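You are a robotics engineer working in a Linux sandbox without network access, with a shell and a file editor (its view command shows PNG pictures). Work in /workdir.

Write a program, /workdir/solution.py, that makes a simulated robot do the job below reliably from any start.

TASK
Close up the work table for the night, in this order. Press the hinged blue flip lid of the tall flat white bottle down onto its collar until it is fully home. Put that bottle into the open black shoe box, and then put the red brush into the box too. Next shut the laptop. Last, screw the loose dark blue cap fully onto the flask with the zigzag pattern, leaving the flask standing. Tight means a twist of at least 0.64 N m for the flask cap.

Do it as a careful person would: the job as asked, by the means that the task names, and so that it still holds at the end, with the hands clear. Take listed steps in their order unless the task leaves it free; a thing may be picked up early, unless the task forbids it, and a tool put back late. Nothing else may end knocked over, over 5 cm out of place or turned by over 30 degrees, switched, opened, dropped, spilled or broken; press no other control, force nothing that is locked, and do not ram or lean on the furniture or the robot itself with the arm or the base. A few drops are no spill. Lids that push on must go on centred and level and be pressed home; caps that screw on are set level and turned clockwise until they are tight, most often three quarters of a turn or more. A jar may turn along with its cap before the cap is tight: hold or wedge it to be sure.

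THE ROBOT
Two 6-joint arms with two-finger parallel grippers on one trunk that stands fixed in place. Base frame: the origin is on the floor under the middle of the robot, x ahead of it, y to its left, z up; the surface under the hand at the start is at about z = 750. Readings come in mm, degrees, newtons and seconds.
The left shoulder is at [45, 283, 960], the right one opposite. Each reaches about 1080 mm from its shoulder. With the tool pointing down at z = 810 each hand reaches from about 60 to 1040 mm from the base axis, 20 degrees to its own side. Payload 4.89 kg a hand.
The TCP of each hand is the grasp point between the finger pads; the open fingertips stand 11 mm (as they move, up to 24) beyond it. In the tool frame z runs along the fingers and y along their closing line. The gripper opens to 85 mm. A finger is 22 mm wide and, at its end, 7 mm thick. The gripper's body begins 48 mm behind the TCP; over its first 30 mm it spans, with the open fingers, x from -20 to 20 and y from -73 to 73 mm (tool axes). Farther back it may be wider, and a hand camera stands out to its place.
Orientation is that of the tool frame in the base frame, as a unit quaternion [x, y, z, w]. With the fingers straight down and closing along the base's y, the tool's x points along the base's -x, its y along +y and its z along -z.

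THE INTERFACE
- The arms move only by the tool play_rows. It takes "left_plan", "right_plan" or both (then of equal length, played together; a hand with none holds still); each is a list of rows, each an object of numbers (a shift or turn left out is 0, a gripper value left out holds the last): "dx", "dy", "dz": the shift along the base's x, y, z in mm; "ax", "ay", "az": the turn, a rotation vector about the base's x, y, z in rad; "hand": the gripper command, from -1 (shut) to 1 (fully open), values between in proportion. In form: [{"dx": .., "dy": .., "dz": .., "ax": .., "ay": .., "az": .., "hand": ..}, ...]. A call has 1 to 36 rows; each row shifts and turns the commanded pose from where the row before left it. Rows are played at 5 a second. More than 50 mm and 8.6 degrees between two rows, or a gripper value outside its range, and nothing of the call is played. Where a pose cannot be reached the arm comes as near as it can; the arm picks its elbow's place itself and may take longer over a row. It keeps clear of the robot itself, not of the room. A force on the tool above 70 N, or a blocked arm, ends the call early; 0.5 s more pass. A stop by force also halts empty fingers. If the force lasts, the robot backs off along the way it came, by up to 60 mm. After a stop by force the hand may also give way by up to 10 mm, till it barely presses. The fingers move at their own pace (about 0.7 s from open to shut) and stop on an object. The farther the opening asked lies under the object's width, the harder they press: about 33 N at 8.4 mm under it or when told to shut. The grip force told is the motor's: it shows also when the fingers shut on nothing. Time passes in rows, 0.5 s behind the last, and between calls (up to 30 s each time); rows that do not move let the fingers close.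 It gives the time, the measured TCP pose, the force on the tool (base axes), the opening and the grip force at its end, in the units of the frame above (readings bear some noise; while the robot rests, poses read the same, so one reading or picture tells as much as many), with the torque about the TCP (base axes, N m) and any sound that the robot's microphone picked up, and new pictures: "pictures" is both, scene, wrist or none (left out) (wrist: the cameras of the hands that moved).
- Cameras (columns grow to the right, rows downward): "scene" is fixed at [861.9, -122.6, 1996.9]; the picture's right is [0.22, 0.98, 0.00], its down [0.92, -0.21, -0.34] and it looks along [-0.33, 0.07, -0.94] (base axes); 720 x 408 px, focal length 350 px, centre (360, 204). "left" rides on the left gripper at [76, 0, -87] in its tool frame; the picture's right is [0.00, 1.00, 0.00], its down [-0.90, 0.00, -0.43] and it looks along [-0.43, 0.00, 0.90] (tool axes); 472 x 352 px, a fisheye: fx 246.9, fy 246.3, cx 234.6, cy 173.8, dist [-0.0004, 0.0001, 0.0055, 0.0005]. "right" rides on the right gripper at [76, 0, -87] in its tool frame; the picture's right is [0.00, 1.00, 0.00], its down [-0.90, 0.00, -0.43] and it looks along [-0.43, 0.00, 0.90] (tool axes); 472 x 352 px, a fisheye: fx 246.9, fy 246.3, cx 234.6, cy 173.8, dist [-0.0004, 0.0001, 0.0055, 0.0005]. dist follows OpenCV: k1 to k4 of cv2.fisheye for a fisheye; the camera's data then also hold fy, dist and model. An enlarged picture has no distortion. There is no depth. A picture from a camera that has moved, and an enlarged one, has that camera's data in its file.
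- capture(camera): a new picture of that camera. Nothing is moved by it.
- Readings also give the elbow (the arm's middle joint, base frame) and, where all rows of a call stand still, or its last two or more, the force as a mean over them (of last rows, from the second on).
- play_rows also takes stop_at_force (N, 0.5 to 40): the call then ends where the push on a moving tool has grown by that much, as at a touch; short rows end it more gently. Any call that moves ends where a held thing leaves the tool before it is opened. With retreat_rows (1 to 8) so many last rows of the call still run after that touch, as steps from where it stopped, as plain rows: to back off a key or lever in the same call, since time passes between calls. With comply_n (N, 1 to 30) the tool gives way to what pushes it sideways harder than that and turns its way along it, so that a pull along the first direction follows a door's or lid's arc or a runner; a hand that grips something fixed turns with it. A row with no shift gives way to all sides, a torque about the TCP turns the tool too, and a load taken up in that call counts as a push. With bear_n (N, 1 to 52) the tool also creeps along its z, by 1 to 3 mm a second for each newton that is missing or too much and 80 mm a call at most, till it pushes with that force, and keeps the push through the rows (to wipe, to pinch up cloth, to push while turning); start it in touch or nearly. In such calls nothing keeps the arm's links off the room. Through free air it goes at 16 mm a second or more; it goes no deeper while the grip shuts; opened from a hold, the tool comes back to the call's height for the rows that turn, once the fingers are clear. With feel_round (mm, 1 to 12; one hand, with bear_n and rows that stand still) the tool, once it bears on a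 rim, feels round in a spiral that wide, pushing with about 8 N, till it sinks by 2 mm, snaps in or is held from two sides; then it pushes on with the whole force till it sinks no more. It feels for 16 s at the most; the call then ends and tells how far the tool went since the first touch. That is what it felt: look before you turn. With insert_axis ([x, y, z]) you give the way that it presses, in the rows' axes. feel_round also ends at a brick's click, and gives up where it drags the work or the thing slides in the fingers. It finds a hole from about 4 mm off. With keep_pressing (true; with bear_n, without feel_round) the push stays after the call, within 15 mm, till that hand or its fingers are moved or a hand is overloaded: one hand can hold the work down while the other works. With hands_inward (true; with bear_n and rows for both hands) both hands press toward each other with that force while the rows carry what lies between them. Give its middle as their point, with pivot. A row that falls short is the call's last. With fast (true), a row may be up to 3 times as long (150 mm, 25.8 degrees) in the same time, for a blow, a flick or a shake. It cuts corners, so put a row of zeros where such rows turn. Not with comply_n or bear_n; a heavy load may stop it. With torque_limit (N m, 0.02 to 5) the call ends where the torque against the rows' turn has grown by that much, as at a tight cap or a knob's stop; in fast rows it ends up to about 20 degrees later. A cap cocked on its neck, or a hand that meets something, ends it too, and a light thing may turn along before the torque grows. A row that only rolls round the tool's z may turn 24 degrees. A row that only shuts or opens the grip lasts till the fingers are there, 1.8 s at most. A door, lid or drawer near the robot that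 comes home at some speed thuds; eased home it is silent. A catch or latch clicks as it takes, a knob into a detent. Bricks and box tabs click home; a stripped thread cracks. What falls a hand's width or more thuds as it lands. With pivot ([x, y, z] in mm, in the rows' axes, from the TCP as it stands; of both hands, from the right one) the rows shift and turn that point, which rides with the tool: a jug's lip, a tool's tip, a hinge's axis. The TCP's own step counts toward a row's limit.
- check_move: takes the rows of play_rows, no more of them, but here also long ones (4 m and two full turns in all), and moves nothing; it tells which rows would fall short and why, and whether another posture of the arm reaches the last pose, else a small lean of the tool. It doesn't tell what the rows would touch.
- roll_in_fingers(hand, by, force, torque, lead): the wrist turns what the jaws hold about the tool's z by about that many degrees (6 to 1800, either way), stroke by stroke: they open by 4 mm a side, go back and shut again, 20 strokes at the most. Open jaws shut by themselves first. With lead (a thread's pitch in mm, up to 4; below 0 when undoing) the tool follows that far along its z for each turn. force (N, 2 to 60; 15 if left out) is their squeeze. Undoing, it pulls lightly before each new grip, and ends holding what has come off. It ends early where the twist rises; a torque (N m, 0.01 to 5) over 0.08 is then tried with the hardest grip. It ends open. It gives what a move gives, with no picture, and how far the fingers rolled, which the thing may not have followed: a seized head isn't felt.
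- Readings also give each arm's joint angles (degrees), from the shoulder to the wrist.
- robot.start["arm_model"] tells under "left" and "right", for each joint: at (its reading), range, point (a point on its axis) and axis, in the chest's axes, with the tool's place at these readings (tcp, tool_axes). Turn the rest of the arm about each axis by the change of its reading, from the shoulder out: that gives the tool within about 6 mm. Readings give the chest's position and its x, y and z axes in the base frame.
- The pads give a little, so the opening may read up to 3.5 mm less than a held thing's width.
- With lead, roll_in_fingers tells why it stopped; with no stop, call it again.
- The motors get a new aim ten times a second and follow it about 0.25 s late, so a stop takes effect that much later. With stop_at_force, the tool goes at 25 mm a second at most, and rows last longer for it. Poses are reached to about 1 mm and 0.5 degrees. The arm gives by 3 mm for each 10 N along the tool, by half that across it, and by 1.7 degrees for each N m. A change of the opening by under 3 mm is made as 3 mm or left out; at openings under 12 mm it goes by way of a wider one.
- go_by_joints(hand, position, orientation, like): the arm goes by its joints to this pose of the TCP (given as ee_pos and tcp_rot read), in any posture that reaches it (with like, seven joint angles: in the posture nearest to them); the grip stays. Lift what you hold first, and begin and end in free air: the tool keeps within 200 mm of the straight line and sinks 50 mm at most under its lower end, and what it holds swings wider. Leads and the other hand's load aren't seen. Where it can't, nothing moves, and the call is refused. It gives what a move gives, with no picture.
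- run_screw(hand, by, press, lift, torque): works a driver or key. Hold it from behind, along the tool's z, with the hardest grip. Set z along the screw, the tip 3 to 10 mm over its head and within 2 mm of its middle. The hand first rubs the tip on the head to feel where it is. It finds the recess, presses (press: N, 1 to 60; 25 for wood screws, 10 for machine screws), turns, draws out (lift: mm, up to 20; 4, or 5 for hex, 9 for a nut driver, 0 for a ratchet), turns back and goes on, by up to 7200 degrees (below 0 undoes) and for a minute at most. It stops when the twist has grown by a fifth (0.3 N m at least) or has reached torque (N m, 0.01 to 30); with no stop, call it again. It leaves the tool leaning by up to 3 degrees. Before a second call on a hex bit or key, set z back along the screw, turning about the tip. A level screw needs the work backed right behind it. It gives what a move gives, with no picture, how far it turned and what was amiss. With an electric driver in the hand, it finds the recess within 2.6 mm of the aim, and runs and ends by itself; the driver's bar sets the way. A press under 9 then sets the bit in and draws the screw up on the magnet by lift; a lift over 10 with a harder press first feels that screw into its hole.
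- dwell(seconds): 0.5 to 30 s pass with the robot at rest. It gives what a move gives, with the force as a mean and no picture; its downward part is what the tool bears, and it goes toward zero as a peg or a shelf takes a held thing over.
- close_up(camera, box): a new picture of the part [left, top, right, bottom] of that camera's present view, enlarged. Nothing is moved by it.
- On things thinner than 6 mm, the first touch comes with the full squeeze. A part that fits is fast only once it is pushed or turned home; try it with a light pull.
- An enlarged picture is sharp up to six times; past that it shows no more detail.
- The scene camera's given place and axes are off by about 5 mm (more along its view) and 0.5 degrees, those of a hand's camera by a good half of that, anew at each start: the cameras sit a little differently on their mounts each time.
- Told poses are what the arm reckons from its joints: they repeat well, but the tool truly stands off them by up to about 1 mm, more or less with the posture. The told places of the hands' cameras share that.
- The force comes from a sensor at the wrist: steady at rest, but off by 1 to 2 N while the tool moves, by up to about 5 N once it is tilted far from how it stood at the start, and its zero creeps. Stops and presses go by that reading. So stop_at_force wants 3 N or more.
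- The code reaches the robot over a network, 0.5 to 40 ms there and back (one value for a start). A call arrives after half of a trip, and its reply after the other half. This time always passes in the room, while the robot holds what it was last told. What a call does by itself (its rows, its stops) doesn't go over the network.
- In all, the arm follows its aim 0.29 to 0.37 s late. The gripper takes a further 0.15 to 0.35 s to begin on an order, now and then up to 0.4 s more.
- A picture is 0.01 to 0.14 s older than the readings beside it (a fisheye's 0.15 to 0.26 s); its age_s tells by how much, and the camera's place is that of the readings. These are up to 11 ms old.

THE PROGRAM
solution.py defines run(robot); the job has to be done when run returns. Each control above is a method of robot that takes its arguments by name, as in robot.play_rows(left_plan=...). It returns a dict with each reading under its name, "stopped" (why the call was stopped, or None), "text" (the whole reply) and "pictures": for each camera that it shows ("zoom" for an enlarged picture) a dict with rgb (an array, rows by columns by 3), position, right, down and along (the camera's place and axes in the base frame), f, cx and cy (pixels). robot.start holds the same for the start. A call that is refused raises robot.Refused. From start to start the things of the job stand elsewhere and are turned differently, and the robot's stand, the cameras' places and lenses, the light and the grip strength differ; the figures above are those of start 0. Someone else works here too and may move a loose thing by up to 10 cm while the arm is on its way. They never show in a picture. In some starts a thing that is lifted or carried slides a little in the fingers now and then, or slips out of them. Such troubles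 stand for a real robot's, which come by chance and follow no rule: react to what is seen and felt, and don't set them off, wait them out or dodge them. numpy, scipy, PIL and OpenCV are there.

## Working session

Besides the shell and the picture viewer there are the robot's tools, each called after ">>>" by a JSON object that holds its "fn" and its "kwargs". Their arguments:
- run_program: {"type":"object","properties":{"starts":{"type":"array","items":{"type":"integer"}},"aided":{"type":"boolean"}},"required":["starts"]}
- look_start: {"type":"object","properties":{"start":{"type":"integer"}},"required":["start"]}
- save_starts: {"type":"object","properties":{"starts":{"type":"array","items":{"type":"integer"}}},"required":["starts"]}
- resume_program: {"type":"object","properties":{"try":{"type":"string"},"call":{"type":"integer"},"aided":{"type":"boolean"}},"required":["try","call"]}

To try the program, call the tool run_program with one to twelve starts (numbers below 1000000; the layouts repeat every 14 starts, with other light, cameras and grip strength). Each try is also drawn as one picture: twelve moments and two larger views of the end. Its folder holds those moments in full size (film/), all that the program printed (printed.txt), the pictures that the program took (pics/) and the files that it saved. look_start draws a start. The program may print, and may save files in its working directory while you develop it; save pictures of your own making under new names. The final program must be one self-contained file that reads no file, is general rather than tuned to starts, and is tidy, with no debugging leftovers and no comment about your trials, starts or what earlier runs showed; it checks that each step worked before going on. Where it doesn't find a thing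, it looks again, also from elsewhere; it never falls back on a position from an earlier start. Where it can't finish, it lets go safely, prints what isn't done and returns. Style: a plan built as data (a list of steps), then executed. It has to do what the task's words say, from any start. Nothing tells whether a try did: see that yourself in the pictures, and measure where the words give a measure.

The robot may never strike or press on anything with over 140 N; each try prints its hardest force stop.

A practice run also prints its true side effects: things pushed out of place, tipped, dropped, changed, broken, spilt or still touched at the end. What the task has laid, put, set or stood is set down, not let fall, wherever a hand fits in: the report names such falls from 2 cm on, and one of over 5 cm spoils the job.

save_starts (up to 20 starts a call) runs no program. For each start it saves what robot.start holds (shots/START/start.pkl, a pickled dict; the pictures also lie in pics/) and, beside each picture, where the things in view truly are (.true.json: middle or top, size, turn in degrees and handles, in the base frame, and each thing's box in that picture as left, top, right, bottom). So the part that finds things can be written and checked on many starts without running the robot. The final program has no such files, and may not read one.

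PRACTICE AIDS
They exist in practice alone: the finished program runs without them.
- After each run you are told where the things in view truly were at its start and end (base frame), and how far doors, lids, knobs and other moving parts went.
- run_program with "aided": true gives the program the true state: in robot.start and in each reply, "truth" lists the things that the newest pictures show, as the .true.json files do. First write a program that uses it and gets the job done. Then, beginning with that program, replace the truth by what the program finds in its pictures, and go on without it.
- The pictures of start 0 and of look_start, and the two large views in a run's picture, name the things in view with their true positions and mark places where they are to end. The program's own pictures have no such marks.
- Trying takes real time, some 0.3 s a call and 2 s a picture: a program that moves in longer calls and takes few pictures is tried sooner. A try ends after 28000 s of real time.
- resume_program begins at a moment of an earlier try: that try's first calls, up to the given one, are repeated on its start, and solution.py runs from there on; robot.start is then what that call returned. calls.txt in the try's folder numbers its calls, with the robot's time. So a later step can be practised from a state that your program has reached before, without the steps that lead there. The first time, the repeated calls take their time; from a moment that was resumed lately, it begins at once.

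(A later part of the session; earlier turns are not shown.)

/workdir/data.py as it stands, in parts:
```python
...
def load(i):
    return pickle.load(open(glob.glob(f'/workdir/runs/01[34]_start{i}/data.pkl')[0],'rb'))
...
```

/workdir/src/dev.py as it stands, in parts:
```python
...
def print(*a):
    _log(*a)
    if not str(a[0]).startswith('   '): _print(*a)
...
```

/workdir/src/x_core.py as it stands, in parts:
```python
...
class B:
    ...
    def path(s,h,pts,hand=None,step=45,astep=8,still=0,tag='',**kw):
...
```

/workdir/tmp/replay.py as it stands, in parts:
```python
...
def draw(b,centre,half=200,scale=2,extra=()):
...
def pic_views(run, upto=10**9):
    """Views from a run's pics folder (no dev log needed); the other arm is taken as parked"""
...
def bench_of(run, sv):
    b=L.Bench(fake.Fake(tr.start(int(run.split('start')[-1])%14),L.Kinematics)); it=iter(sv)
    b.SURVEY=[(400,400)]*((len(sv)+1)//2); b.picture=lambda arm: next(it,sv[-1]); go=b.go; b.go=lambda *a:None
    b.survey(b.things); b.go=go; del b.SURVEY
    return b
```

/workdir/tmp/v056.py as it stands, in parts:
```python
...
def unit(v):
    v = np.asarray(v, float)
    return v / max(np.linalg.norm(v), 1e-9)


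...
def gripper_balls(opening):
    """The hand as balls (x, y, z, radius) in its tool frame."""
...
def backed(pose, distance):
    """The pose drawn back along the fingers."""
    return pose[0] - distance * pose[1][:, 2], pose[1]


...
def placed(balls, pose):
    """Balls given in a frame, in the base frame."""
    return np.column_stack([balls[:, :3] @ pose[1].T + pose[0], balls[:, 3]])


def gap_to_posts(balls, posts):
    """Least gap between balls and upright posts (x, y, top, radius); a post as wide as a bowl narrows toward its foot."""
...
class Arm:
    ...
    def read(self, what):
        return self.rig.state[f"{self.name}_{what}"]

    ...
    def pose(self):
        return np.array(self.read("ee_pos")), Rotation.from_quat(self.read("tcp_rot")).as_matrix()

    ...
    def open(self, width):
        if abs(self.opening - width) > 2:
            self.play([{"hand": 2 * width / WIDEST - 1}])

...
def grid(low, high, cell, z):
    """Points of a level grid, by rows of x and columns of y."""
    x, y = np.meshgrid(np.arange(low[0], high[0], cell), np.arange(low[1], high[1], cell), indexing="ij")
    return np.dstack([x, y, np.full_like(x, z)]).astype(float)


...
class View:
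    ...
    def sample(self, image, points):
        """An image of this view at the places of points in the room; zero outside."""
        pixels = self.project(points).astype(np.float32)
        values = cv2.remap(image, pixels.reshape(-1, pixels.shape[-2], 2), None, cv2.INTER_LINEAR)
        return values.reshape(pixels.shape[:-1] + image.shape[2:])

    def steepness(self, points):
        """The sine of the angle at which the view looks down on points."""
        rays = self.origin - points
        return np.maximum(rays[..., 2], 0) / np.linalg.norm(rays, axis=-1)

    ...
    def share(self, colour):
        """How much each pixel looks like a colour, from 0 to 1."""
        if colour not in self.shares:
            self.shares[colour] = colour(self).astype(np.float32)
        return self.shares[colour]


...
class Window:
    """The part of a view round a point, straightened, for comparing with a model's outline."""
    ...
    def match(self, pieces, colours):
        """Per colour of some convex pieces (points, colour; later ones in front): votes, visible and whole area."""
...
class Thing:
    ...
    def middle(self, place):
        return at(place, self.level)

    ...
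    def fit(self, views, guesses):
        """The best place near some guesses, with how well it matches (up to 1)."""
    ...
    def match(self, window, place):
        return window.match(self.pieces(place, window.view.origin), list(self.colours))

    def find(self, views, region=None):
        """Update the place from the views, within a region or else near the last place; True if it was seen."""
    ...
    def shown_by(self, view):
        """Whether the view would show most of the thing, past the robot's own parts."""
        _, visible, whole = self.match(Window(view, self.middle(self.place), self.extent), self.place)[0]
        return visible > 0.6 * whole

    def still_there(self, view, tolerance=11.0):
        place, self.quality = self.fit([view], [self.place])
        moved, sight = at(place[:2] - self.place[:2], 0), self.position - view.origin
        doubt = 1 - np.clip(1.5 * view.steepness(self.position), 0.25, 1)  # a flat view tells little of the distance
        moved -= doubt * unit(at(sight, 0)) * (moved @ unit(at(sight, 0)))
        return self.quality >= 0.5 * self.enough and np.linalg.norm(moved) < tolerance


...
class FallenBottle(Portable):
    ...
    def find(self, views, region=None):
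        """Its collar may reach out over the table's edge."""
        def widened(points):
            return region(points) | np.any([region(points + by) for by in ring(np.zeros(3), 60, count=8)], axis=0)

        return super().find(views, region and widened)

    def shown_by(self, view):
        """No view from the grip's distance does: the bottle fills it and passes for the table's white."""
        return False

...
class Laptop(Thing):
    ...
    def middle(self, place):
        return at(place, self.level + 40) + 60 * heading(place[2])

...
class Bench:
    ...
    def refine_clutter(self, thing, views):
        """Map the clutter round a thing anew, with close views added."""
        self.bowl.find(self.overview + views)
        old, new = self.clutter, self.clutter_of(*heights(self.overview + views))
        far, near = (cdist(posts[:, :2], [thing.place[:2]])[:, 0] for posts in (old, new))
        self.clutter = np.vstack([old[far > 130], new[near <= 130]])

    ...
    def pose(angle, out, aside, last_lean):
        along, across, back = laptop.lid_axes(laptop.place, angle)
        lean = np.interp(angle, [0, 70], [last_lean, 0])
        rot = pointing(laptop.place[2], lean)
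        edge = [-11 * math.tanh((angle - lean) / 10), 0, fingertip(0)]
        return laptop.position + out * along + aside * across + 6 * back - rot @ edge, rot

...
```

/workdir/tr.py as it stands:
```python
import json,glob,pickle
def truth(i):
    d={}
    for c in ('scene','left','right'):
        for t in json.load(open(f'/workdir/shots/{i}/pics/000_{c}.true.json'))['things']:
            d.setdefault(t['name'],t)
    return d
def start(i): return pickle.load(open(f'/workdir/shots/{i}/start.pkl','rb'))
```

```bash
cd /workdir && cat > tmp/m.py <<'EOF'
import sys, cv2, numpy as np
run=sys.argv[1]; names=sys.argv[2:]
import glob
ims=[]
for n in names:
    f=glob.glob(f'runs/{run}/pics/{int(n):03d}_*.png')[0]; im=cv2.imread(f); im=cv2.resize(im,(472,352)); cv2.putText(im,n,(5,20),0,0.7,(0,255,255),2); ims.append(im)
while len(ims)%3: ims.append(np.zeros_like(ims[0]))
cv2.imwrite('tmp/m.png',np.vstack([np.hstack(ims[k:k+3]) for k in range(0,len(ims),3)]))
EOF
python3 tmp/m.py 057_start141 38 42 46 50 54 59 70 74 77
cat > tmp/q.py <<'EOF'
import sys; sys.path.insert(0,'tmp')
from replay import *
run='057_start141'
vs=pic_views(run,130)
b=bench_of(run,[v for v in vs if v.n<=38])
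print('survey',b.bottle.place,b.bottle.quality)
for ns in ((42,46,50),(70,74,77),(97,100,104)):
    w=[v for v in vs if v.n in ns]
    ok=b.bottle.find(w); print(ns,ok,b.bottle.place,b.bottle.quality)
EOF
python3 tmp/q.py
```

```text
survey [538.3 141.7 343.5 109.2] 0.8026774879240034
(42, 46, 50) True [510.8 150.1 164.2 210.7] 0.8997600396752312
(70, 74, 77) True [504.2 151.7 164.3 192.6] 0.9093708046167426
(97, 100, 104) True [504.7 151.5 164.7 192.5] 0.9041689074710247
```

View /workdir/tmp/m.png

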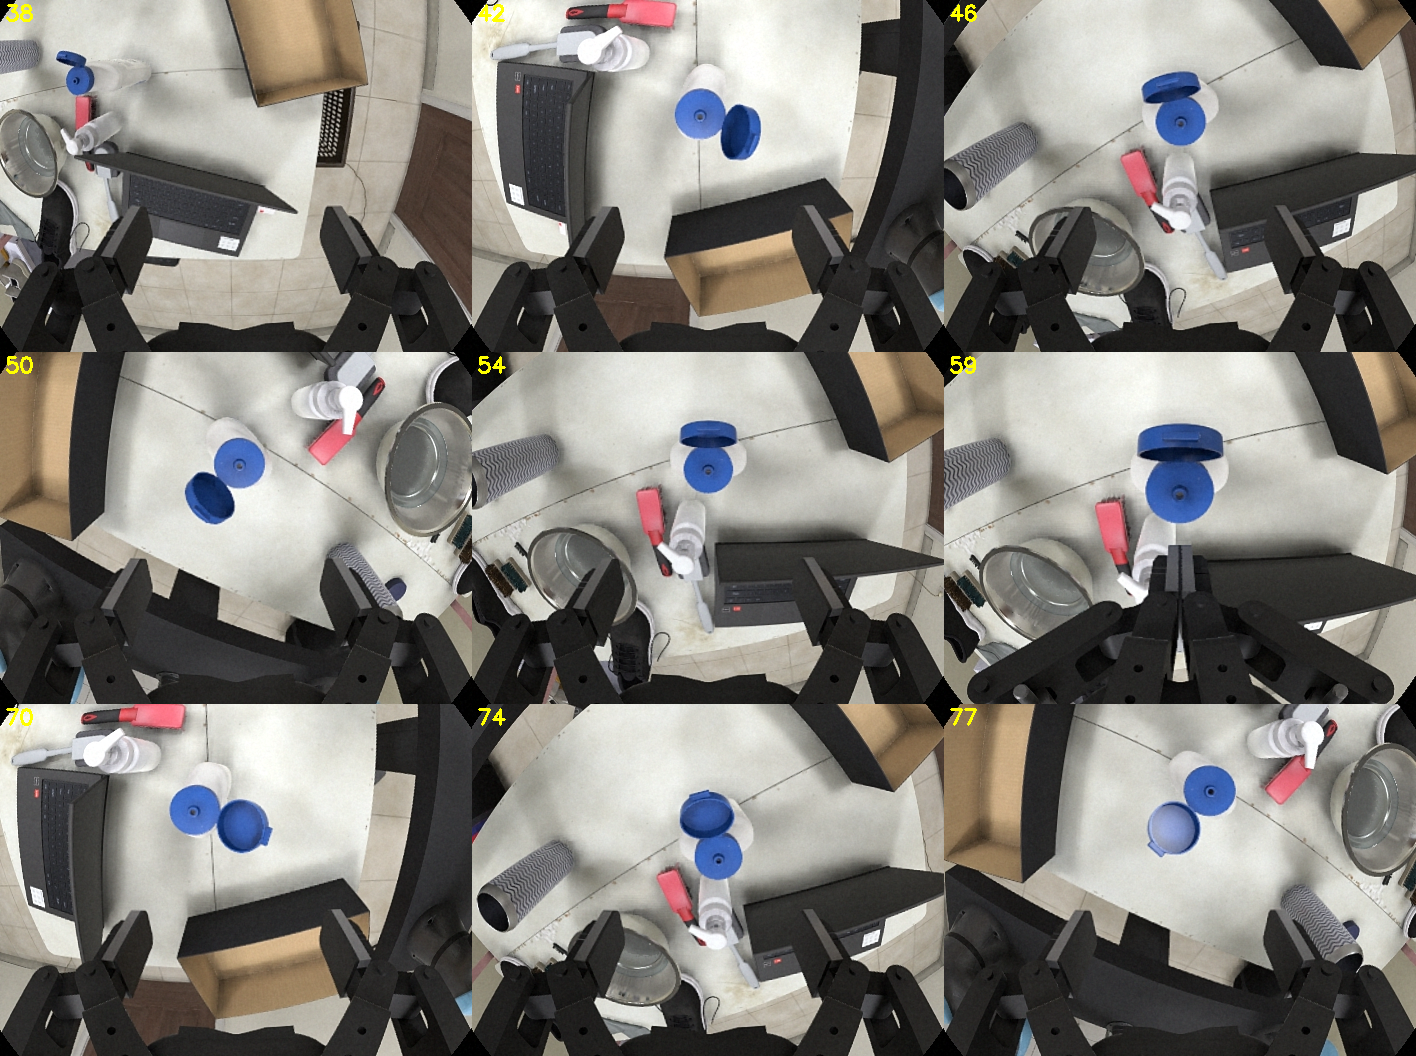

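```bash
cd /workdir && cat > tmp/q.py <<'EOF'
import sys; sys.path.insert(0,'tmp')
from replay import *
for run in ('057_start137','057_start138'):
    vs=pic_views(run)
    print(run,[(v.n,v.kind[0],int(v.pose[0][2])) for v in vs][:75])
EOF
python3 tmp/q.py
```

```text
057_start137 [(5, 'l', 1159), (8, 'l', 1159), (12, 'l', 1159), (15, 'l', 1159), (19, 'l', 1159), (24, 'r', 1160), (28, 'r', 1160), (31, 'r', 1160), (35, 'r', 1160), (38, 'r', 1160), (42, 'r', 1063), (46, 'r', 1061), (50, 'r', 1061), (54, 'r', 1067), (59, 'r', 1007), (70, 'r', 1062), (74, 'r', 1063), (78, 'r', 1062), (83, 'l', 1148), (86, 'l', 1147), (90, 'l', 1147), (95, 'r', 1062), (98, 'r', 1062), (102, 'r', 1062), (107, 'l', 946), (111, 'l', 931), (114, 'l', 916), (117, 'l', 901), (121, 'l', 885), (137, 'l', 1148), (141, 'l', 1147), (144, 'l', 1147), (147, 'l', 1062), (151, 'l', 1062), (154, 'l', 1061), (157, 'l', 1148), (161, 'l', 1148), (164, 'l', 1147), (167, 'l', 1031), (171, 'l', 1031), (174, 'l', 1031), (179, 'l', 886), (182, 'l', 852), (187, 'l', 1147), (191, 'l', 1147), (194, 'l', 1146), (197, 'l', 1030), (201, 'l', 1031), (204, 'l', 1030), (209, 'l', 883), (212, 'l', 850), (215, 'l', 818), (218, 'l', 785), (232, 'l', 1031), (236, 'l', 1029), (239, 'l', 1029), (242, 'l', 1030), (245, 'l', 1030), (248, 'l', 1030), (252, 'l', 1160), (255, 'l', 1160), (258, 'l', 1160), (261, 'l', 1159), (264, 'l', 1160), (269, 'r', 1159), (272, 'r', 1160), (275, 'r', 1160), (278, 'r', 1160), (281, 'r', 1160), (286, 'l', 1030), (289, 'l', 1030), (292, 'l', 1030), (295, 'l', 1030), (299, 'l', 1030), (302, 'l', 1030)]
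057_start138 [(5, 'r', 1159), (8, 'r', 1160), (12, 'r', 1159), (15, 'r', 1160), (19, 'r', 1159), (24, 'l', 1159), (28, 'l', 1159), (31, 'l', 1160), (35, 'l', 1159), (38, 'l', 1160), (42, 'l', 1062), (46, 'l', 1061), (50, 'l', 1062), (53, 'l', 1067), (58, 'l', 1007), (69, 'l', 1062), (73, 'l', 1062), (76, 'l', 1061), (80, 'l', 1148), (84, 'l', 1146), (87, 'l', 1147), (91, 'l', 1061), (94, 'l', 1061), (98, 'l', 1061), (102, 'l', 967), (105, 'l', 947), (108, 'l', 927), (112, 'l', 906), (115, 'l', 885), (132, 'l', 1147), (136, 'l', 1147), (139, 'l', 1147), (142, 'l', 1061), (146, 'l', 1061), (149, 'l', 1061), (152, 'l', 1147), (156, 'l', 1147), (159, 'l', 1147), (163, 'l', 1031), (166, 'l', 1030), (169, 'l', 1030), (174, 'l', 882), (177, 'l', 850), (180, 'l', 818), (184, 'l', 785), (198, 'l', 1030), (202, 'l', 1030), (205, 'l', 1031), (209, 'l', 884), (213, 'l', 853), (216, 'l', 819), (219, 'l', 785), (232, 'l', 1141), (235, 'l', 1146), (238, 'l', 1148), (241, 'l', 1030), (245, 'l', 1030), (248, 'l', 1030), (252, 'l', 885), (255, 'l', 852), (259, 'l', 819), (262, 'l', 786), (267, 'l', 1148), (270, 'l', 1148), (274, 'l', 1146), (277, 'l', 1014), (280, 'l', 1014), (283, 'l', 1013), (286, 'l', 1031), (290, 'l', 1030), (293, 'l', 1031), (297, 'l', 886), (300, 'l', 852), (303, 'l', 819), (307, 'l', 786)]
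```

```bash
cd /workdir && cat > tmp/q.py <<'EOF'
import sys; sys.path.insert(0,'tmp')
from replay import *
for run,lo,hi in (('057_start137',160,420),('057_start138',160,330)):
    vs=pic_views(run,hi)
    b=bench_of(run,[v for v in vs if v.n<=38]); br=b.brush
    print(run,br.place)
    grp=[]
    for v in vs:
        if v.n<lo: continue
        if 1020<v.pose[0][2]<1040: grp.append(v)
        if len(grp)==3: 
            ok=br.find(grp); print('  find',[g.n for g in grp],ok,br.place,round(br.quality,2)); grp=[]
        if v.pose[0][2]<950:
            pl,q=br.fit([v],[br.place]); print('    ',v.n,v.pose[0],v.pose[1][:,2].round(2),'shown',br.shown_by(v),'still',br.still_there(v),pl-br.place,round(q,2))
EOF
python3 tmp/q.py; python3 tmp/m.py 057_start137 179 182 218 286 289 292
```

```text
057_start137 [619.7 126.5 187. ]
  find [167, 171, 174] True [619.6 125.6 186.8] 0.84
     179 [574.1 122.5 886.1] [-0.  0. -1.] shown True still True [-0.2  0.7 -0.1] 0.89
     182 [574.3 122.4 852.5] [ 0. -0. -1.] shown True still False [-58.9  12.8   0.7] 0.94
  find [197, 201, 204] True [559.3 138.2 187.9] 0.84
     209 [453.3 126.2 883.2] [ 0.2  0.  -1. ] shown True still True [-1.3 -0.9 -1.3] 0.96
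     212 [460.5 126.2 850.9] [ 0.2  0.  -1. ] shown True still True [-1.7 -0.5 -1. ] 0.95
     215 [468.6 128.  818.5] [ 0.2  0.  -1. ] shown True still True [-2.8 -0.8 -0.8] 0.92
     218 [475.7 128.9 785.8] [ 0.2  0.  -1. ] shown True still True [-2.9 -0.5 -0.6] 0.89
  find [232, 236, 239] False [559.3 138.2 187.9] 0.39
  find [242, 245, 248] True [382.8  93.5 357.4] 0.4
  find [286, 289, 292] True [383.4  93.7 356.5] 0.41
  find [295, 299, 302] True [377.   92.6  -3.3] 0.46
     306 [420.6  92.4 885.3] [ 0. -0. -1.] shown True still True [-1.6  1.3 -1.7] 0.32
     309 [420.9  92.3 852.5] [ 0. -0. -1.] shown True still True [-2.3  2.3 -0.7] 0.25
     312 [421.3  92.9 819.9] [ 0. -0. -1.] shown True still True [0.7 1.7 0. ] 0.21
     316 [421.6  91.9 785.4] [ 0.  0. -1.] shown True still False [-1.8  1.7 -1.4] 0.11
  find [330, 334, 337] True [377.3  92.7 356.8] 0.45
     341 [421.7  90.8 885.6] [-0. -0. -1.] shown True still True [-4.9  1.6 -1.2] 0.31
     344 [421.7  91.9 853.4] [ 0.  0. -1.] shown True still True [-1.2  2.  -2.3] 0.27
     347 [421.9  91.9 819. ] [ 0.  0. -1.] shown True still False [-1.2  1.  -1.1] 0.19
  find [396, 399, 402] True [376.5  92.9 356.6] 0.46
     406 [420.8  91.7 886.7] [-0.  0. -1.] shown True still True [0.9 1.4 0.4] 0.31
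     409 [421.   92.7 852.7] [ 0. -0. -1.] shown True still True [-2.4  1.9  0.5] 0.24
     413 [420.9  92.8 819.6] [-0.  0. -1.] shown True still False [ 0.3  1.  -0.3] 0.19
057_start138 [676.2  11.7 171.8]
  find [163, 166, 169] True [676.7   9.  169.8] 0.87
     174 [570.4  28.  882.3] [ 0.2 -0.  -1. ] shown True still True [-3.2  3.5 -1.4] 0.95
     177 [578.2  25.7 850.1] [ 0.2 -0.  -1. ] shown True still True [-3.5  3.4 -1.3] 0.94
     180 [585.   24.4 819. ] [ 0.2 -0.  -1. ] shown True still True [-3.5  2.8 -1.7] 0.9
     184 [593.3  23.2 785.1] [ 0.2 -0.  -1. ] shown True still True [-4.5  2.6 -1.7] 0.73
  find [198, 202, 205] False [676.7   9.  169.8] 0.0
     209 [400.1  15.6 885. ] [ 0.  0. -1.] shown False still False [-1.9 -1.9 -1.9] 0.0
     213 [399.2  14.9 853.1] [ 0.  0. -1.] shown False still False [-1.9 -1.9 -1.9] 0.0
     216 [399.3  15.  819.2] [-0.  0. -1.] shown False still False [-1.9 -1.9 -1.9] 0.0
     219 [399.3  16.  785.4] [-0. -0. -1.] shown False still False [-1.9 -1.9 -1.9] 0.0
  find [241, 245, 248] False [676.7   9.  169.8] 0.0
     252 [564.3 324.2 885.9] [ 0. -0. -1.] shown False still False [-1.9 -1.9 -1.9] 0.0
     255 [564.1 323.6 852.3] [-0.  0. -1.] shown False still False [-1.9 -1.9 -1.9] 0.0
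     259 [564.  323.6 819.4] [ 0.  0. -1.] shown False still False [-1.9 -1.9 -1.9] 0.0
     262 [565.1 324.3 787. ] [ 0. -0. -1.] shown False still False [-1.9 -1.9 -1.9] 0.0
  find [286, 290, 293] False [676.7   9.  169.8] 0.0
     297 [564.8 323.2 886.2] [-0. -0. -1.] shown False still False [-1.9 -1.9 -1.9] 0.0
     300 [564.7 323.1 852.8] [-0. -0. -1.] shown False still False [-1.9 -1.9 -1.9] 0.0
     303 [564.2 323.9 819.1] [ 0.  0. -1.] shown False still False [-1.9 -1.9 -1.9] 0.0
     307 [564.7 323.  786.7] [-0. -0. -1.] shown False still False [-1.9 -1.9 -1.9] 0.0
```

View /workdir/tmp/m.png

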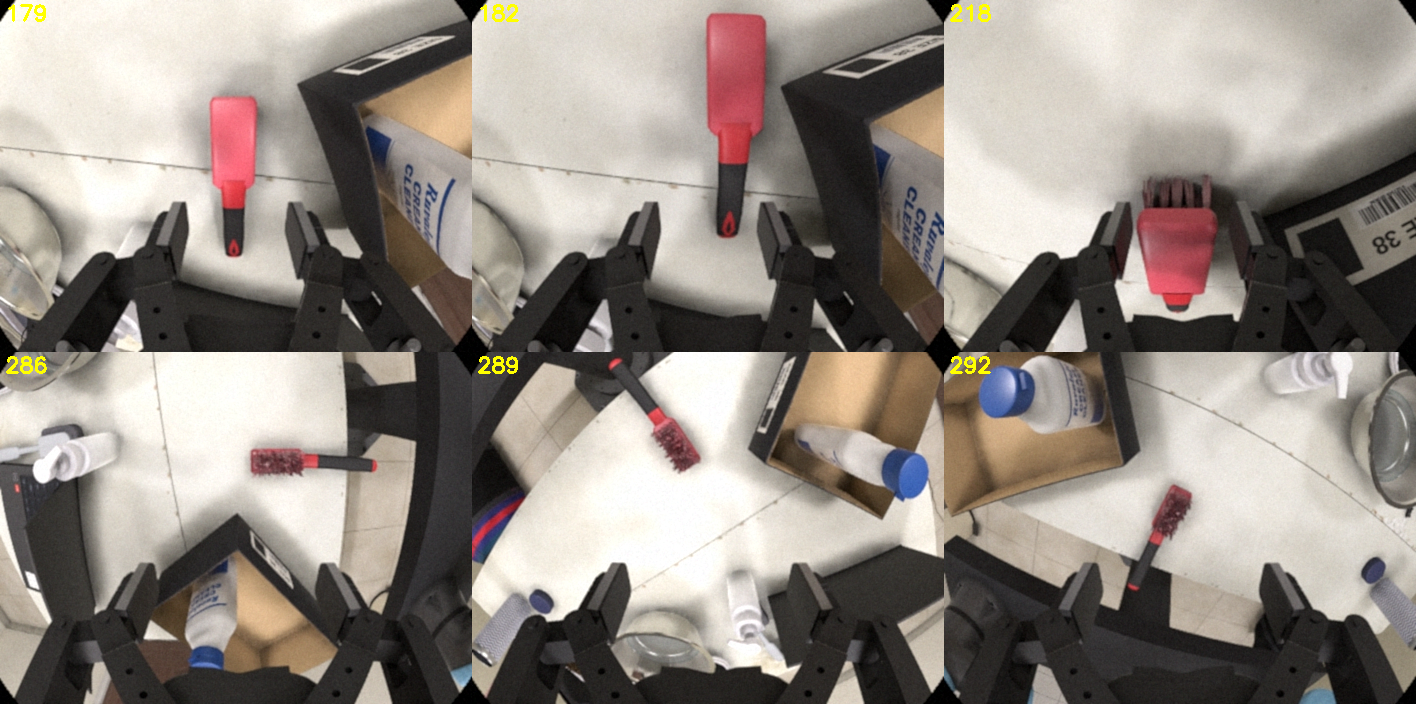

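```bash
cd /workdir && sed -n 178,200p runs/057_start137/calls.txt | cut -c1-200; ls runs/057_start137/film; python3 tmp/m.py 057_start138 184 198 219 241 252 262
```

```text
178 320.4 s dwell
179 320.4 s capture
180 322.5 s play_rows
181 323.5 s dwell
182 323.5 s capture
183 325.5 s play_rows
184 326.6 s dwell
185 326.6 s capture
186 327.9 s play_rows
187 329.0 s play_rows
188 331.3 s play_rows
189 338.7 s play_rows
190 340.0 s play_rows
191 342.3 s play_rows
192 343.3 s play_rows
193 344.6 s play_rows
194 346.7 s play_rows
195 349.8 s play_rows
196 351.3 s play_rows
197 352.3 s dwell
198 352.3 s capture
199 356.0 s play_rows
200 357.0 s dwell
00_0s.png
01_39s.png
02_85s.png
03_126s.png
04_189s.png
05_268s.png
06_339s.png
07_470s.png
08_654s.png
09_811s.png
10_951s.png
11_1112s.png
```

View /workdir/tmp/m.png

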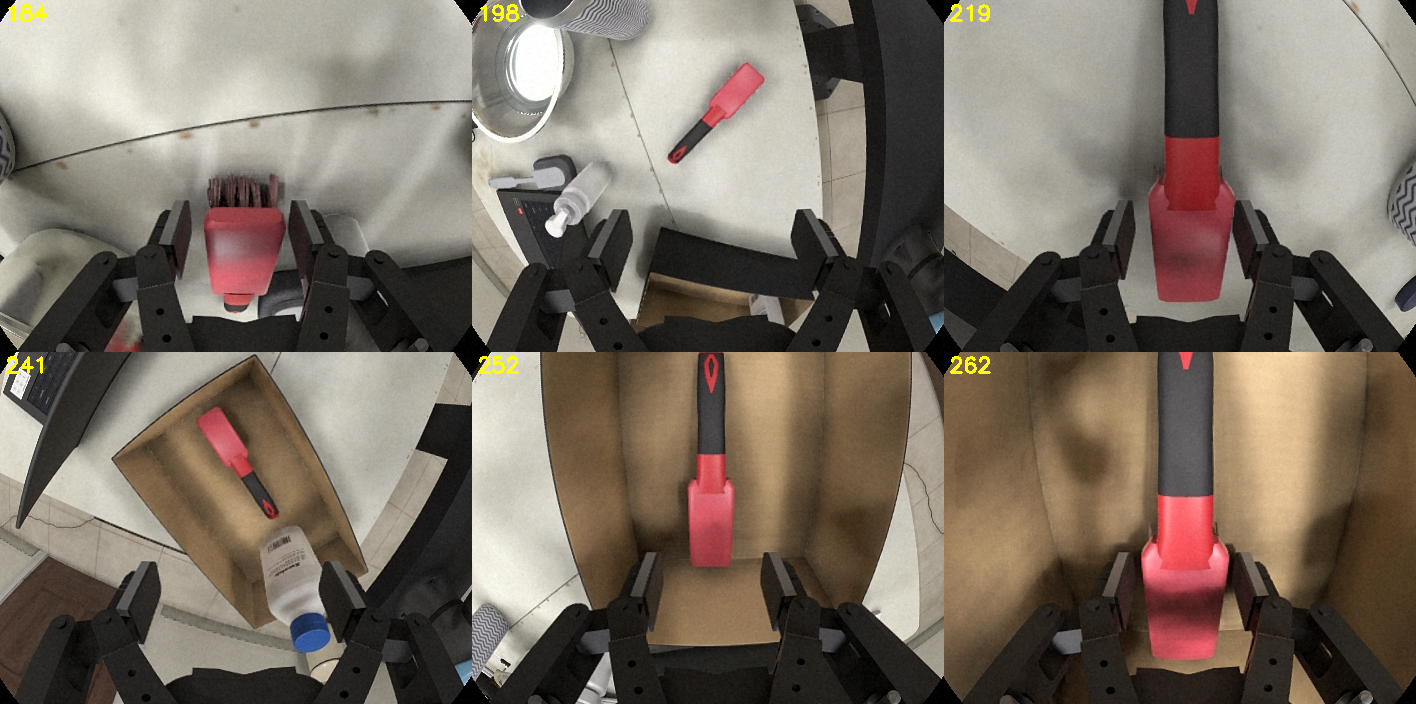

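```bash
cd /workdir && cat > tmp/q.py <<'EOF'
import sys; sys.path.insert(0,'tmp')
from replay import *
run='057_start143'
vs=pic_views(run,300)
print([(v.n,v.kind[0],*v.pose[0].round().astype(int).tolist()) for v in vs if v.n>150])
run='057_start138'
vs=pic_views(run,270)
b=bench_of(run,[v for v in vs if v.n<=38]); br=b.brush; br.place=np.array([530,350,-35.])
print(br.find([v for v in vs if v.n in(241,245,248)]),br.place,br.quality)
for v in vs:
    if v.n in (252,255,259,262):
        pl,q=br.fit([v],[br.place]); print('    ',v.n,v.pose[0],'shown',br.shown_by(v),'still',br.still_there(v),pl-br.place,round(q,2), br.match(L.Window(v,br.middle(br.place),br.extent),br.place).round().tolist())
EOF
python3 tmp/q.py
```

```text
[(153, 'l', 418, 110, 1062), (156, 'l', 436, 166, 1147), (159, 'l', 420, 190, 1148), (163, 'l', 450, 192, 1148), (166, 'l', 680, 17, 1031), (169, 'l', 667, 15, 1031), (173, 'l', 674, 5, 1031), (179, 'r', 596, 29, 887), (186, 'l', 436, 164, 1148), (189, 'l', 420, 189, 1148), (193, 'l', 449, 191, 1148), (196, 'l', 685, 18, 1032), (199, 'l', 672, 16, 1032), (202, 'l', 680, 6, 1031), (215, 'r', 667, 3, 1031), (218, 'r', 663, -9, 1031), (221, 'r', 674, -7, 1032), (226, 'r', 586, 7, 886), (229, 'r', 586, 7, 852), (232, 'r', 586, 9, 819), (235, 'r', 586, 7, 785), (249, 'r', 631, 9, 1107), (252, 'r', 663, -14, 1032), (256, 'r', 666, -3, 1031), (260, 'r', 586, 6, 888), (263, 'r', 586, 7, 852), (267, 'r', 587, 7, 819), (270, 'r', 586, 6, 785), (284, 'r', 631, 8, 1108), (287, 'r', 663, -14, 1030), (290, 'r', 667, -4, 1031), (296, 'l', 586, 6, 887), (299, 'l', 586, 6, 853)]
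True [529.2 350.  324.6] 0.8306894808922006
     252 [564.3 324.2 885.9] shown True still True [2.2 1.5 0.6] 0.95 [[1327.0, 1585.0, 1585.0], [428.0, 498.0, 498.0]]
     255 [564.1 323.6 852.3] shown True still True [ 3.7  1.9 -0.6] 0.98 [[1244.0, 1531.0, 1531.0], [441.0, 512.0, 512.0]]
     259 [564.  323.6 819.4] shown True still False [3.7 0.7 0.4] -0.44 [[1031.0, 1371.0, 1371.0], [-247.0, 509.0, 509.0]]
     262 [565.1 324.3 787. ] shown True still False [ 5.8  0.2 -0. ] -1.0 [[771.0, 1109.0, 1109.0], [-531.0, 546.0, 546.0]]
```

View /workdir/runs/057_start137/film/06_339s.png

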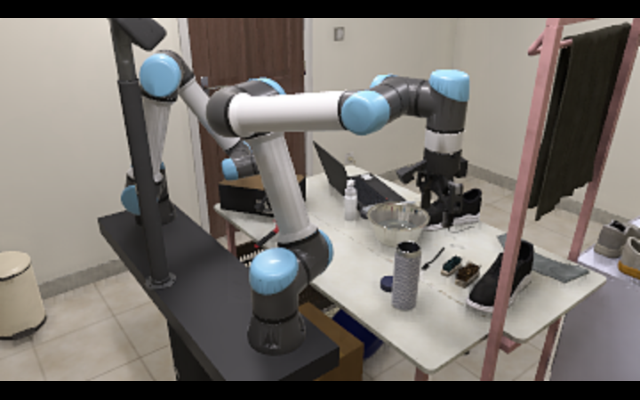

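```bash
cd /workdir && cat > tmp/q.py <<'EOF'
import sys; sys.path.insert(0,'tmp')
from replay import *
run='057_start143'
vs=pic_views(run,300)
b=bench_of(run,[v for v in vs if v.n<=38]); br=b.brush
w=[v for v in vs if v.n in(166,169,173)]
br.find(w); 
im0=draw(b,br.place,150)
b.refine_clutter(br,w)
v=[v for v in vs if v.n==179][0]
print(v.pose[0],v.pose[1].round(2))
ex=[]
for d in (0,34,68,100):
    hb=L.placed(L.gripper_balls(54),L.backed(v.pose,-d))
    k=np.argmin(np.hypot(hb[:,0]-650,hb[:,1]-79)-hb[:,3]+1000*(hb[:,2]-hb[:,3]>925))
    print(d,'clutter gap',L.gap_to_posts(hb,b.clutter),'true gap', L.gap_to_posts(hb,np.array([[650,79,918,18],[638,72,918,8],[626,65,916,6]])))
hb=L.placed(L.gripper_balls(54),L.backed(v.pose,-100))
im=draw(b,br.place,150,extra=hb[hb[:,2]-hb[:,3]<925])
c=b.clutter; print(c[np.hypot(c[:,0]-650,c[:,1]-79)<50])
pic=cv2.resize(cv2.imread(f'runs/{run}/pics/179_right.png'),(804,600))
cv2.imwrite('tmp/m.png',np.hstack([im,pic]))
EOF
python3 tmp/q.py; sed -n 150,162p runs/057_start143/calls.txt
```

```text
[596.   29.4 887.4] [[ 1.  -0.2  0. ]
 [-0.2 -1.   0. ]
 [ 0.  -0.  -1. ]]
0 clutter gap 17.36061006405089 true gap 1.4730258372252152
34 clutter gap 16.898673209256096 true gap 1.3088261702391506
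68 clutter gap 16.22922790256014 true gap -0.39794109339803896
100 clutter gap 2.0783011710480395 true gap -0.6343245896043648
[[626.  88. 825.   7.]
 [638.  64. 825.   7.]
 [638.  76. 825.   7.]
 [638.  88. 825.   7.]
 [650.  76. 933.  14.]
 [662.  52. 789.   7.]
 [662.  64. 825.   7.]
 [662.  76. 825.   7.]
 [674.  40. 813.   7.]
 [674.  52. 813.   7.]]
150 286.2 s play_rows
151 287.0 s play_rows
152 293.4 s play_rows
153 298.1 s play_rows
154 299.1 s dwell
155 299.1 s capture
156 302.8 s play_rows
157 303.8 s dwell
158 303.8 s capture
159 308.1 s play_rows
160 309.1 s dwell
161 309.1 s capture
162 312.9 s play_rows
```

View /workdir/tmp/m.png

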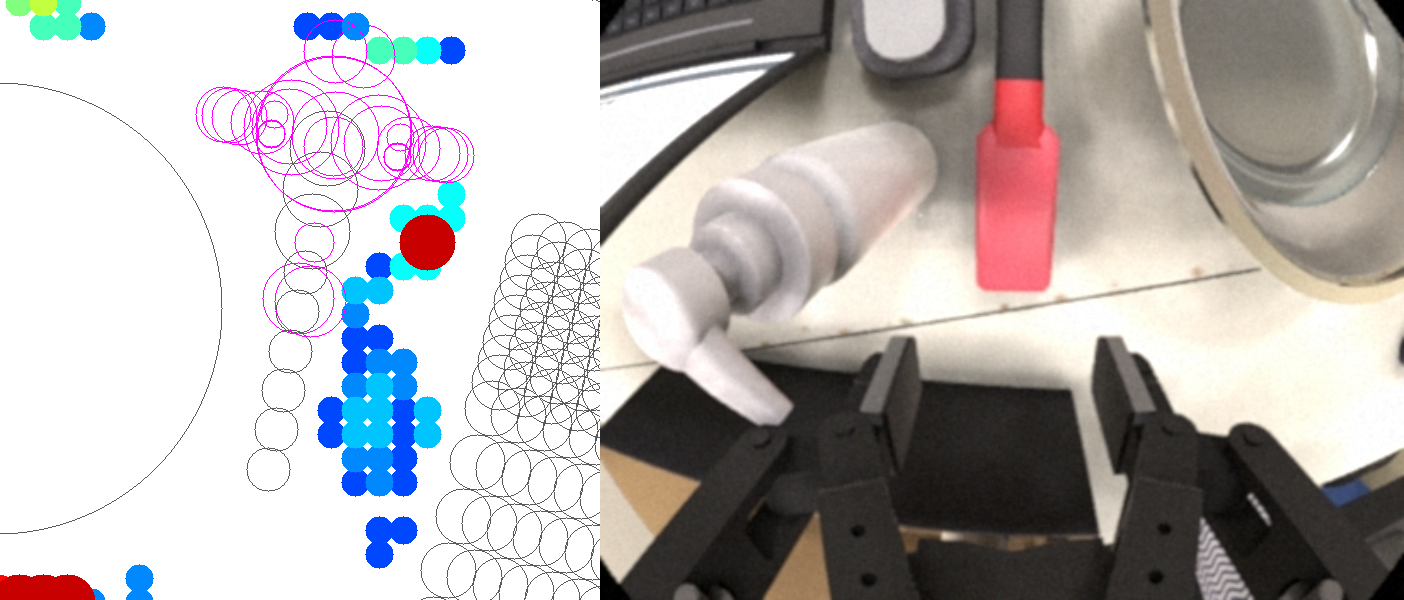

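```bash
cd /workdir && cat > tmp/cache.py <<'EOF'
"""dev: per run, the survey views and the first close views of the brush, with the true places"""
import sys; sys.path.insert(0,'/workdir/tmp')
from replay import *
import pickle, os
def truth(run):
    return {t['name']:t for t in tr.start(int(run.split('start')[-1])%14).get('truth',[])}
def runs(*pre): return [r.split('/')[-1] for p in pre for r in sorted(glob.glob(f'/workdir/runs/{p}_start*'))]
def first_views(run):
    vs=pic_views(run,260); sv=[]
    for v in vs:
        if abs(v.pose[0][2]-1160)>3: break
        sv.append(v)
    close=[]
    for a in range(len(vs)-2):
        if vs[a].n>140 and all(abs(v.pose[0][2]-1031)<4 for v in vs[a:a+2]):
            close=[v for v in vs[a:a+3] if abs(v.pose[0][2]-1031)<4]; break
    return sv,close
EOF
cat tmp/tr.py; ls shots | tr '\n' ' '; python3 - <<'EOF'
import json,glob
for f in glob.glob('/workdir/shots/0/pics/*scene*.true.json'):
    for t in (lambda d: d if isinstance(d,list) else d.get('things',d))(json.load(open(f))):
        if 'pump' in t['name'] or 'foam' in t['name'] or 'sole' in t['name']: print(t)
EOF
```

```text
0 1 10 11 12 13 2 3 4 5 6 7 8 9 {'name': 'red sole brush', 'centre': [726.0, 9.0, 770.0], 'size': [37.0, 192.0, 40.0], 'yaw': 79.0, 'tilt': 0, 'foot_top_z': [750.0, 790.0], 'box': [383, 251, 395, 309]}
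{'name': 'foam cleaner pump', 'centre': [696.0, 77.0, 908.0], 'handles': [[700.0, 79.0, 919.0]], 'moves': 'slides', 'axis': [0.0, 0.0, -1.0], 'now': -0.0, 'shut_open': [0.0, 13.0], 'box': [404, 251, 418, 265]}
{'name': 'pump collar', 'centre': [700.0, 79.0, 823.0], 'size': [44.0, 44.0, 132.0], 'yaw': -60.0, 'tilt': 0, 'foot_top_z': [757.0, 889.0], 'box': [404, 257, 419, 270]}cat: tmp/tr.py: No such file or directory
```

```bash
cd /workdir && cat >> tmp/cache.py <<'EOF'
def truth(run):
    out={}
    for f in glob.glob(f"/workdir/shots/{int(run.split('start')[-1])%14}/pics/*.true.json"):
        d=json.load(open(f))
        for t in (d if isinstance(d,list) else d['things']): out[t['name']]=t
    return out
def pump_of(run):
    t=truth(run)
    if 'foam cleaner pump' in t: return np.array(t['foam cleaner pump']['handles'][0])
    return np.array([t['laptop lid']['centre'][0]-78,t['laptop lid']['centre'][1]-189,919])
def load(run):
    f=f'/tmp/fv_{run}.pkl'
    if not os.path.exists(f): pickle.dump(first_views(run),open(f,'wb'))
    return pickle.load(open(f,'rb'))
EOF
cat > tmp/q.py <<'EOF'
import sys; sys.path.insert(0,'tmp')
from cache import *
tiles=[]
for run in runs('056','057'):
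    sv,close=first_views(run); p=pump_of(run)
    pts=L.grid(p[:2]-55,p[:2]+55,1,917)
    row=[]
    for views in (close,sv):
        w=[v.sample(v.seen,pts)*v.steepness(pts)**4 for v in views]
        rgb=sum(a[...,None]*v.sample(v.rgb,pts) for a,v in zip(w,views))/(sum(w)[...,None]+1e-3)
        m=sum(a*v.sample(v.share(L.milky),pts) for a,v in zip(w,views))/(sum(w)+1e-3)
        row+= [np.clip(rgb[...,::-1]*200,0,255), np.dstack([m*255]*3)]
    t=np.hstack(row).astype(np.uint8).copy(); cv2.putText(t,run[-3:],(2,12),0,0.4,(0,255,255)); tiles.append(t)
cv2.imwrite('tmp/m.png',np.vstack([np.hstack(tiles[k:k+3]) for k in range(0,24,3)]))
EOF
time python3 tmp/q.py
```

```text
Traceback (most recent call last):
  File "/workdir/tmp/q.py", line 10, in <module>
    rgb=sum(a[...,None]*v.sample(v.rgb,pts) for a,v in zip(w,views))/(sum(w)[...,None]+1e-3)
                                                                      ~~~~~~^^^^^^^^^^
TypeError: 'int' object is not subscriptable

real	0m36.934s
user	0m34.891s
sys	0m1.155s
```

View /workdir/tmp/m.png

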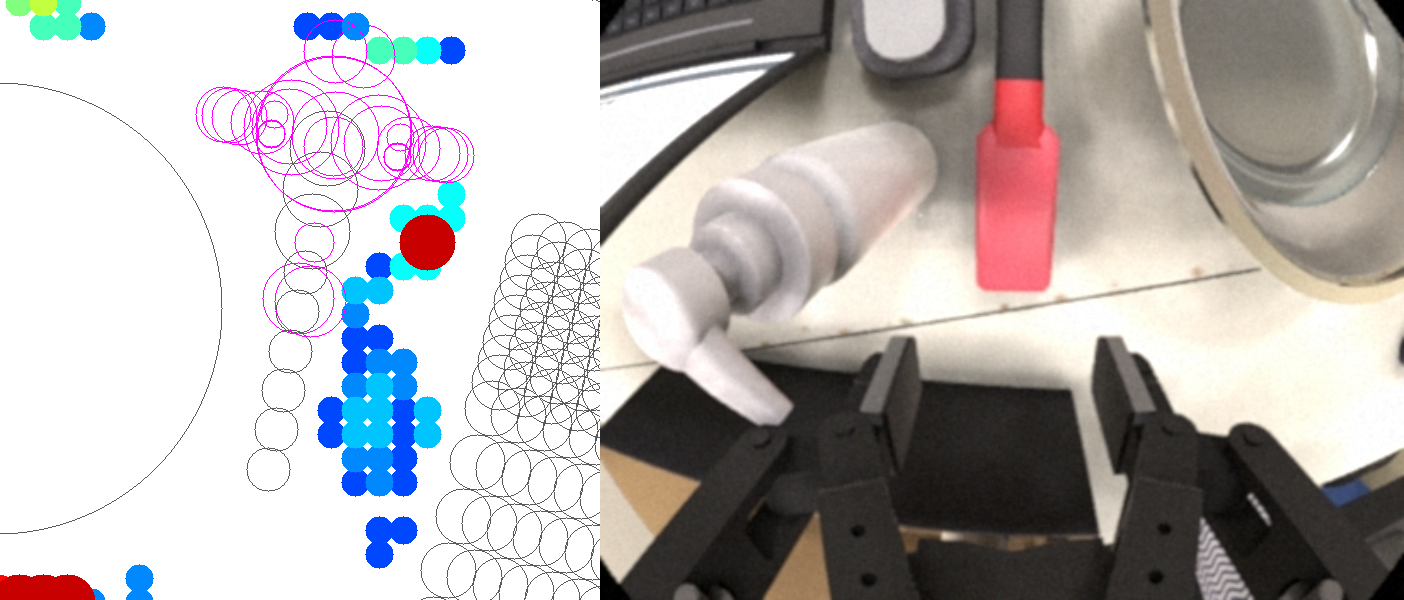

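```bash
cd /workdir && python3 - <<'EOF'
s=open('tmp/cache.py').read()
a=s.index("    close=[]\n"); b=s.index("    return sv,close")
s=s[:a]+'''    br=np.array(truth(run)['red sole brush']['centre']); br[2]=788
    aimed=lambda v: v.n>135 and 320<np.linalg.norm(v.origin-br)<440 and L.unit(br-v.origin)@v.pose[1]@L.unit([-0.25,0,1])>0.998
    close=[v for v in vs if aimed(v)]
    close=[v for v in close if v.n<=close[0].n+9][:3]
'''+s[b:]
s=s.replace("    if not os.path.exists(f): pickle.dump(first_views(run),open(f,'wb'))\n","    if not os.path.exists(f):\n        sv,close=first_views(run)\n        pickle.dump((sv,close),open(f,'wb'))\n")
open('tmp/cache.py','w').write(s)
EOF
sed -i 's/sv,close=first_views(run); p=pump_of/sv,close=load(run); close=close or sv; p=pump_of/' tmp/q.py; df -h /tmp | tail -1; nproc; time python3 tmp/q.py
```

```text
/dev/vda        252G   11G   71G  14% /
2
real	0m54.368s
user	0m51.390s
sys	0m2.432s
```

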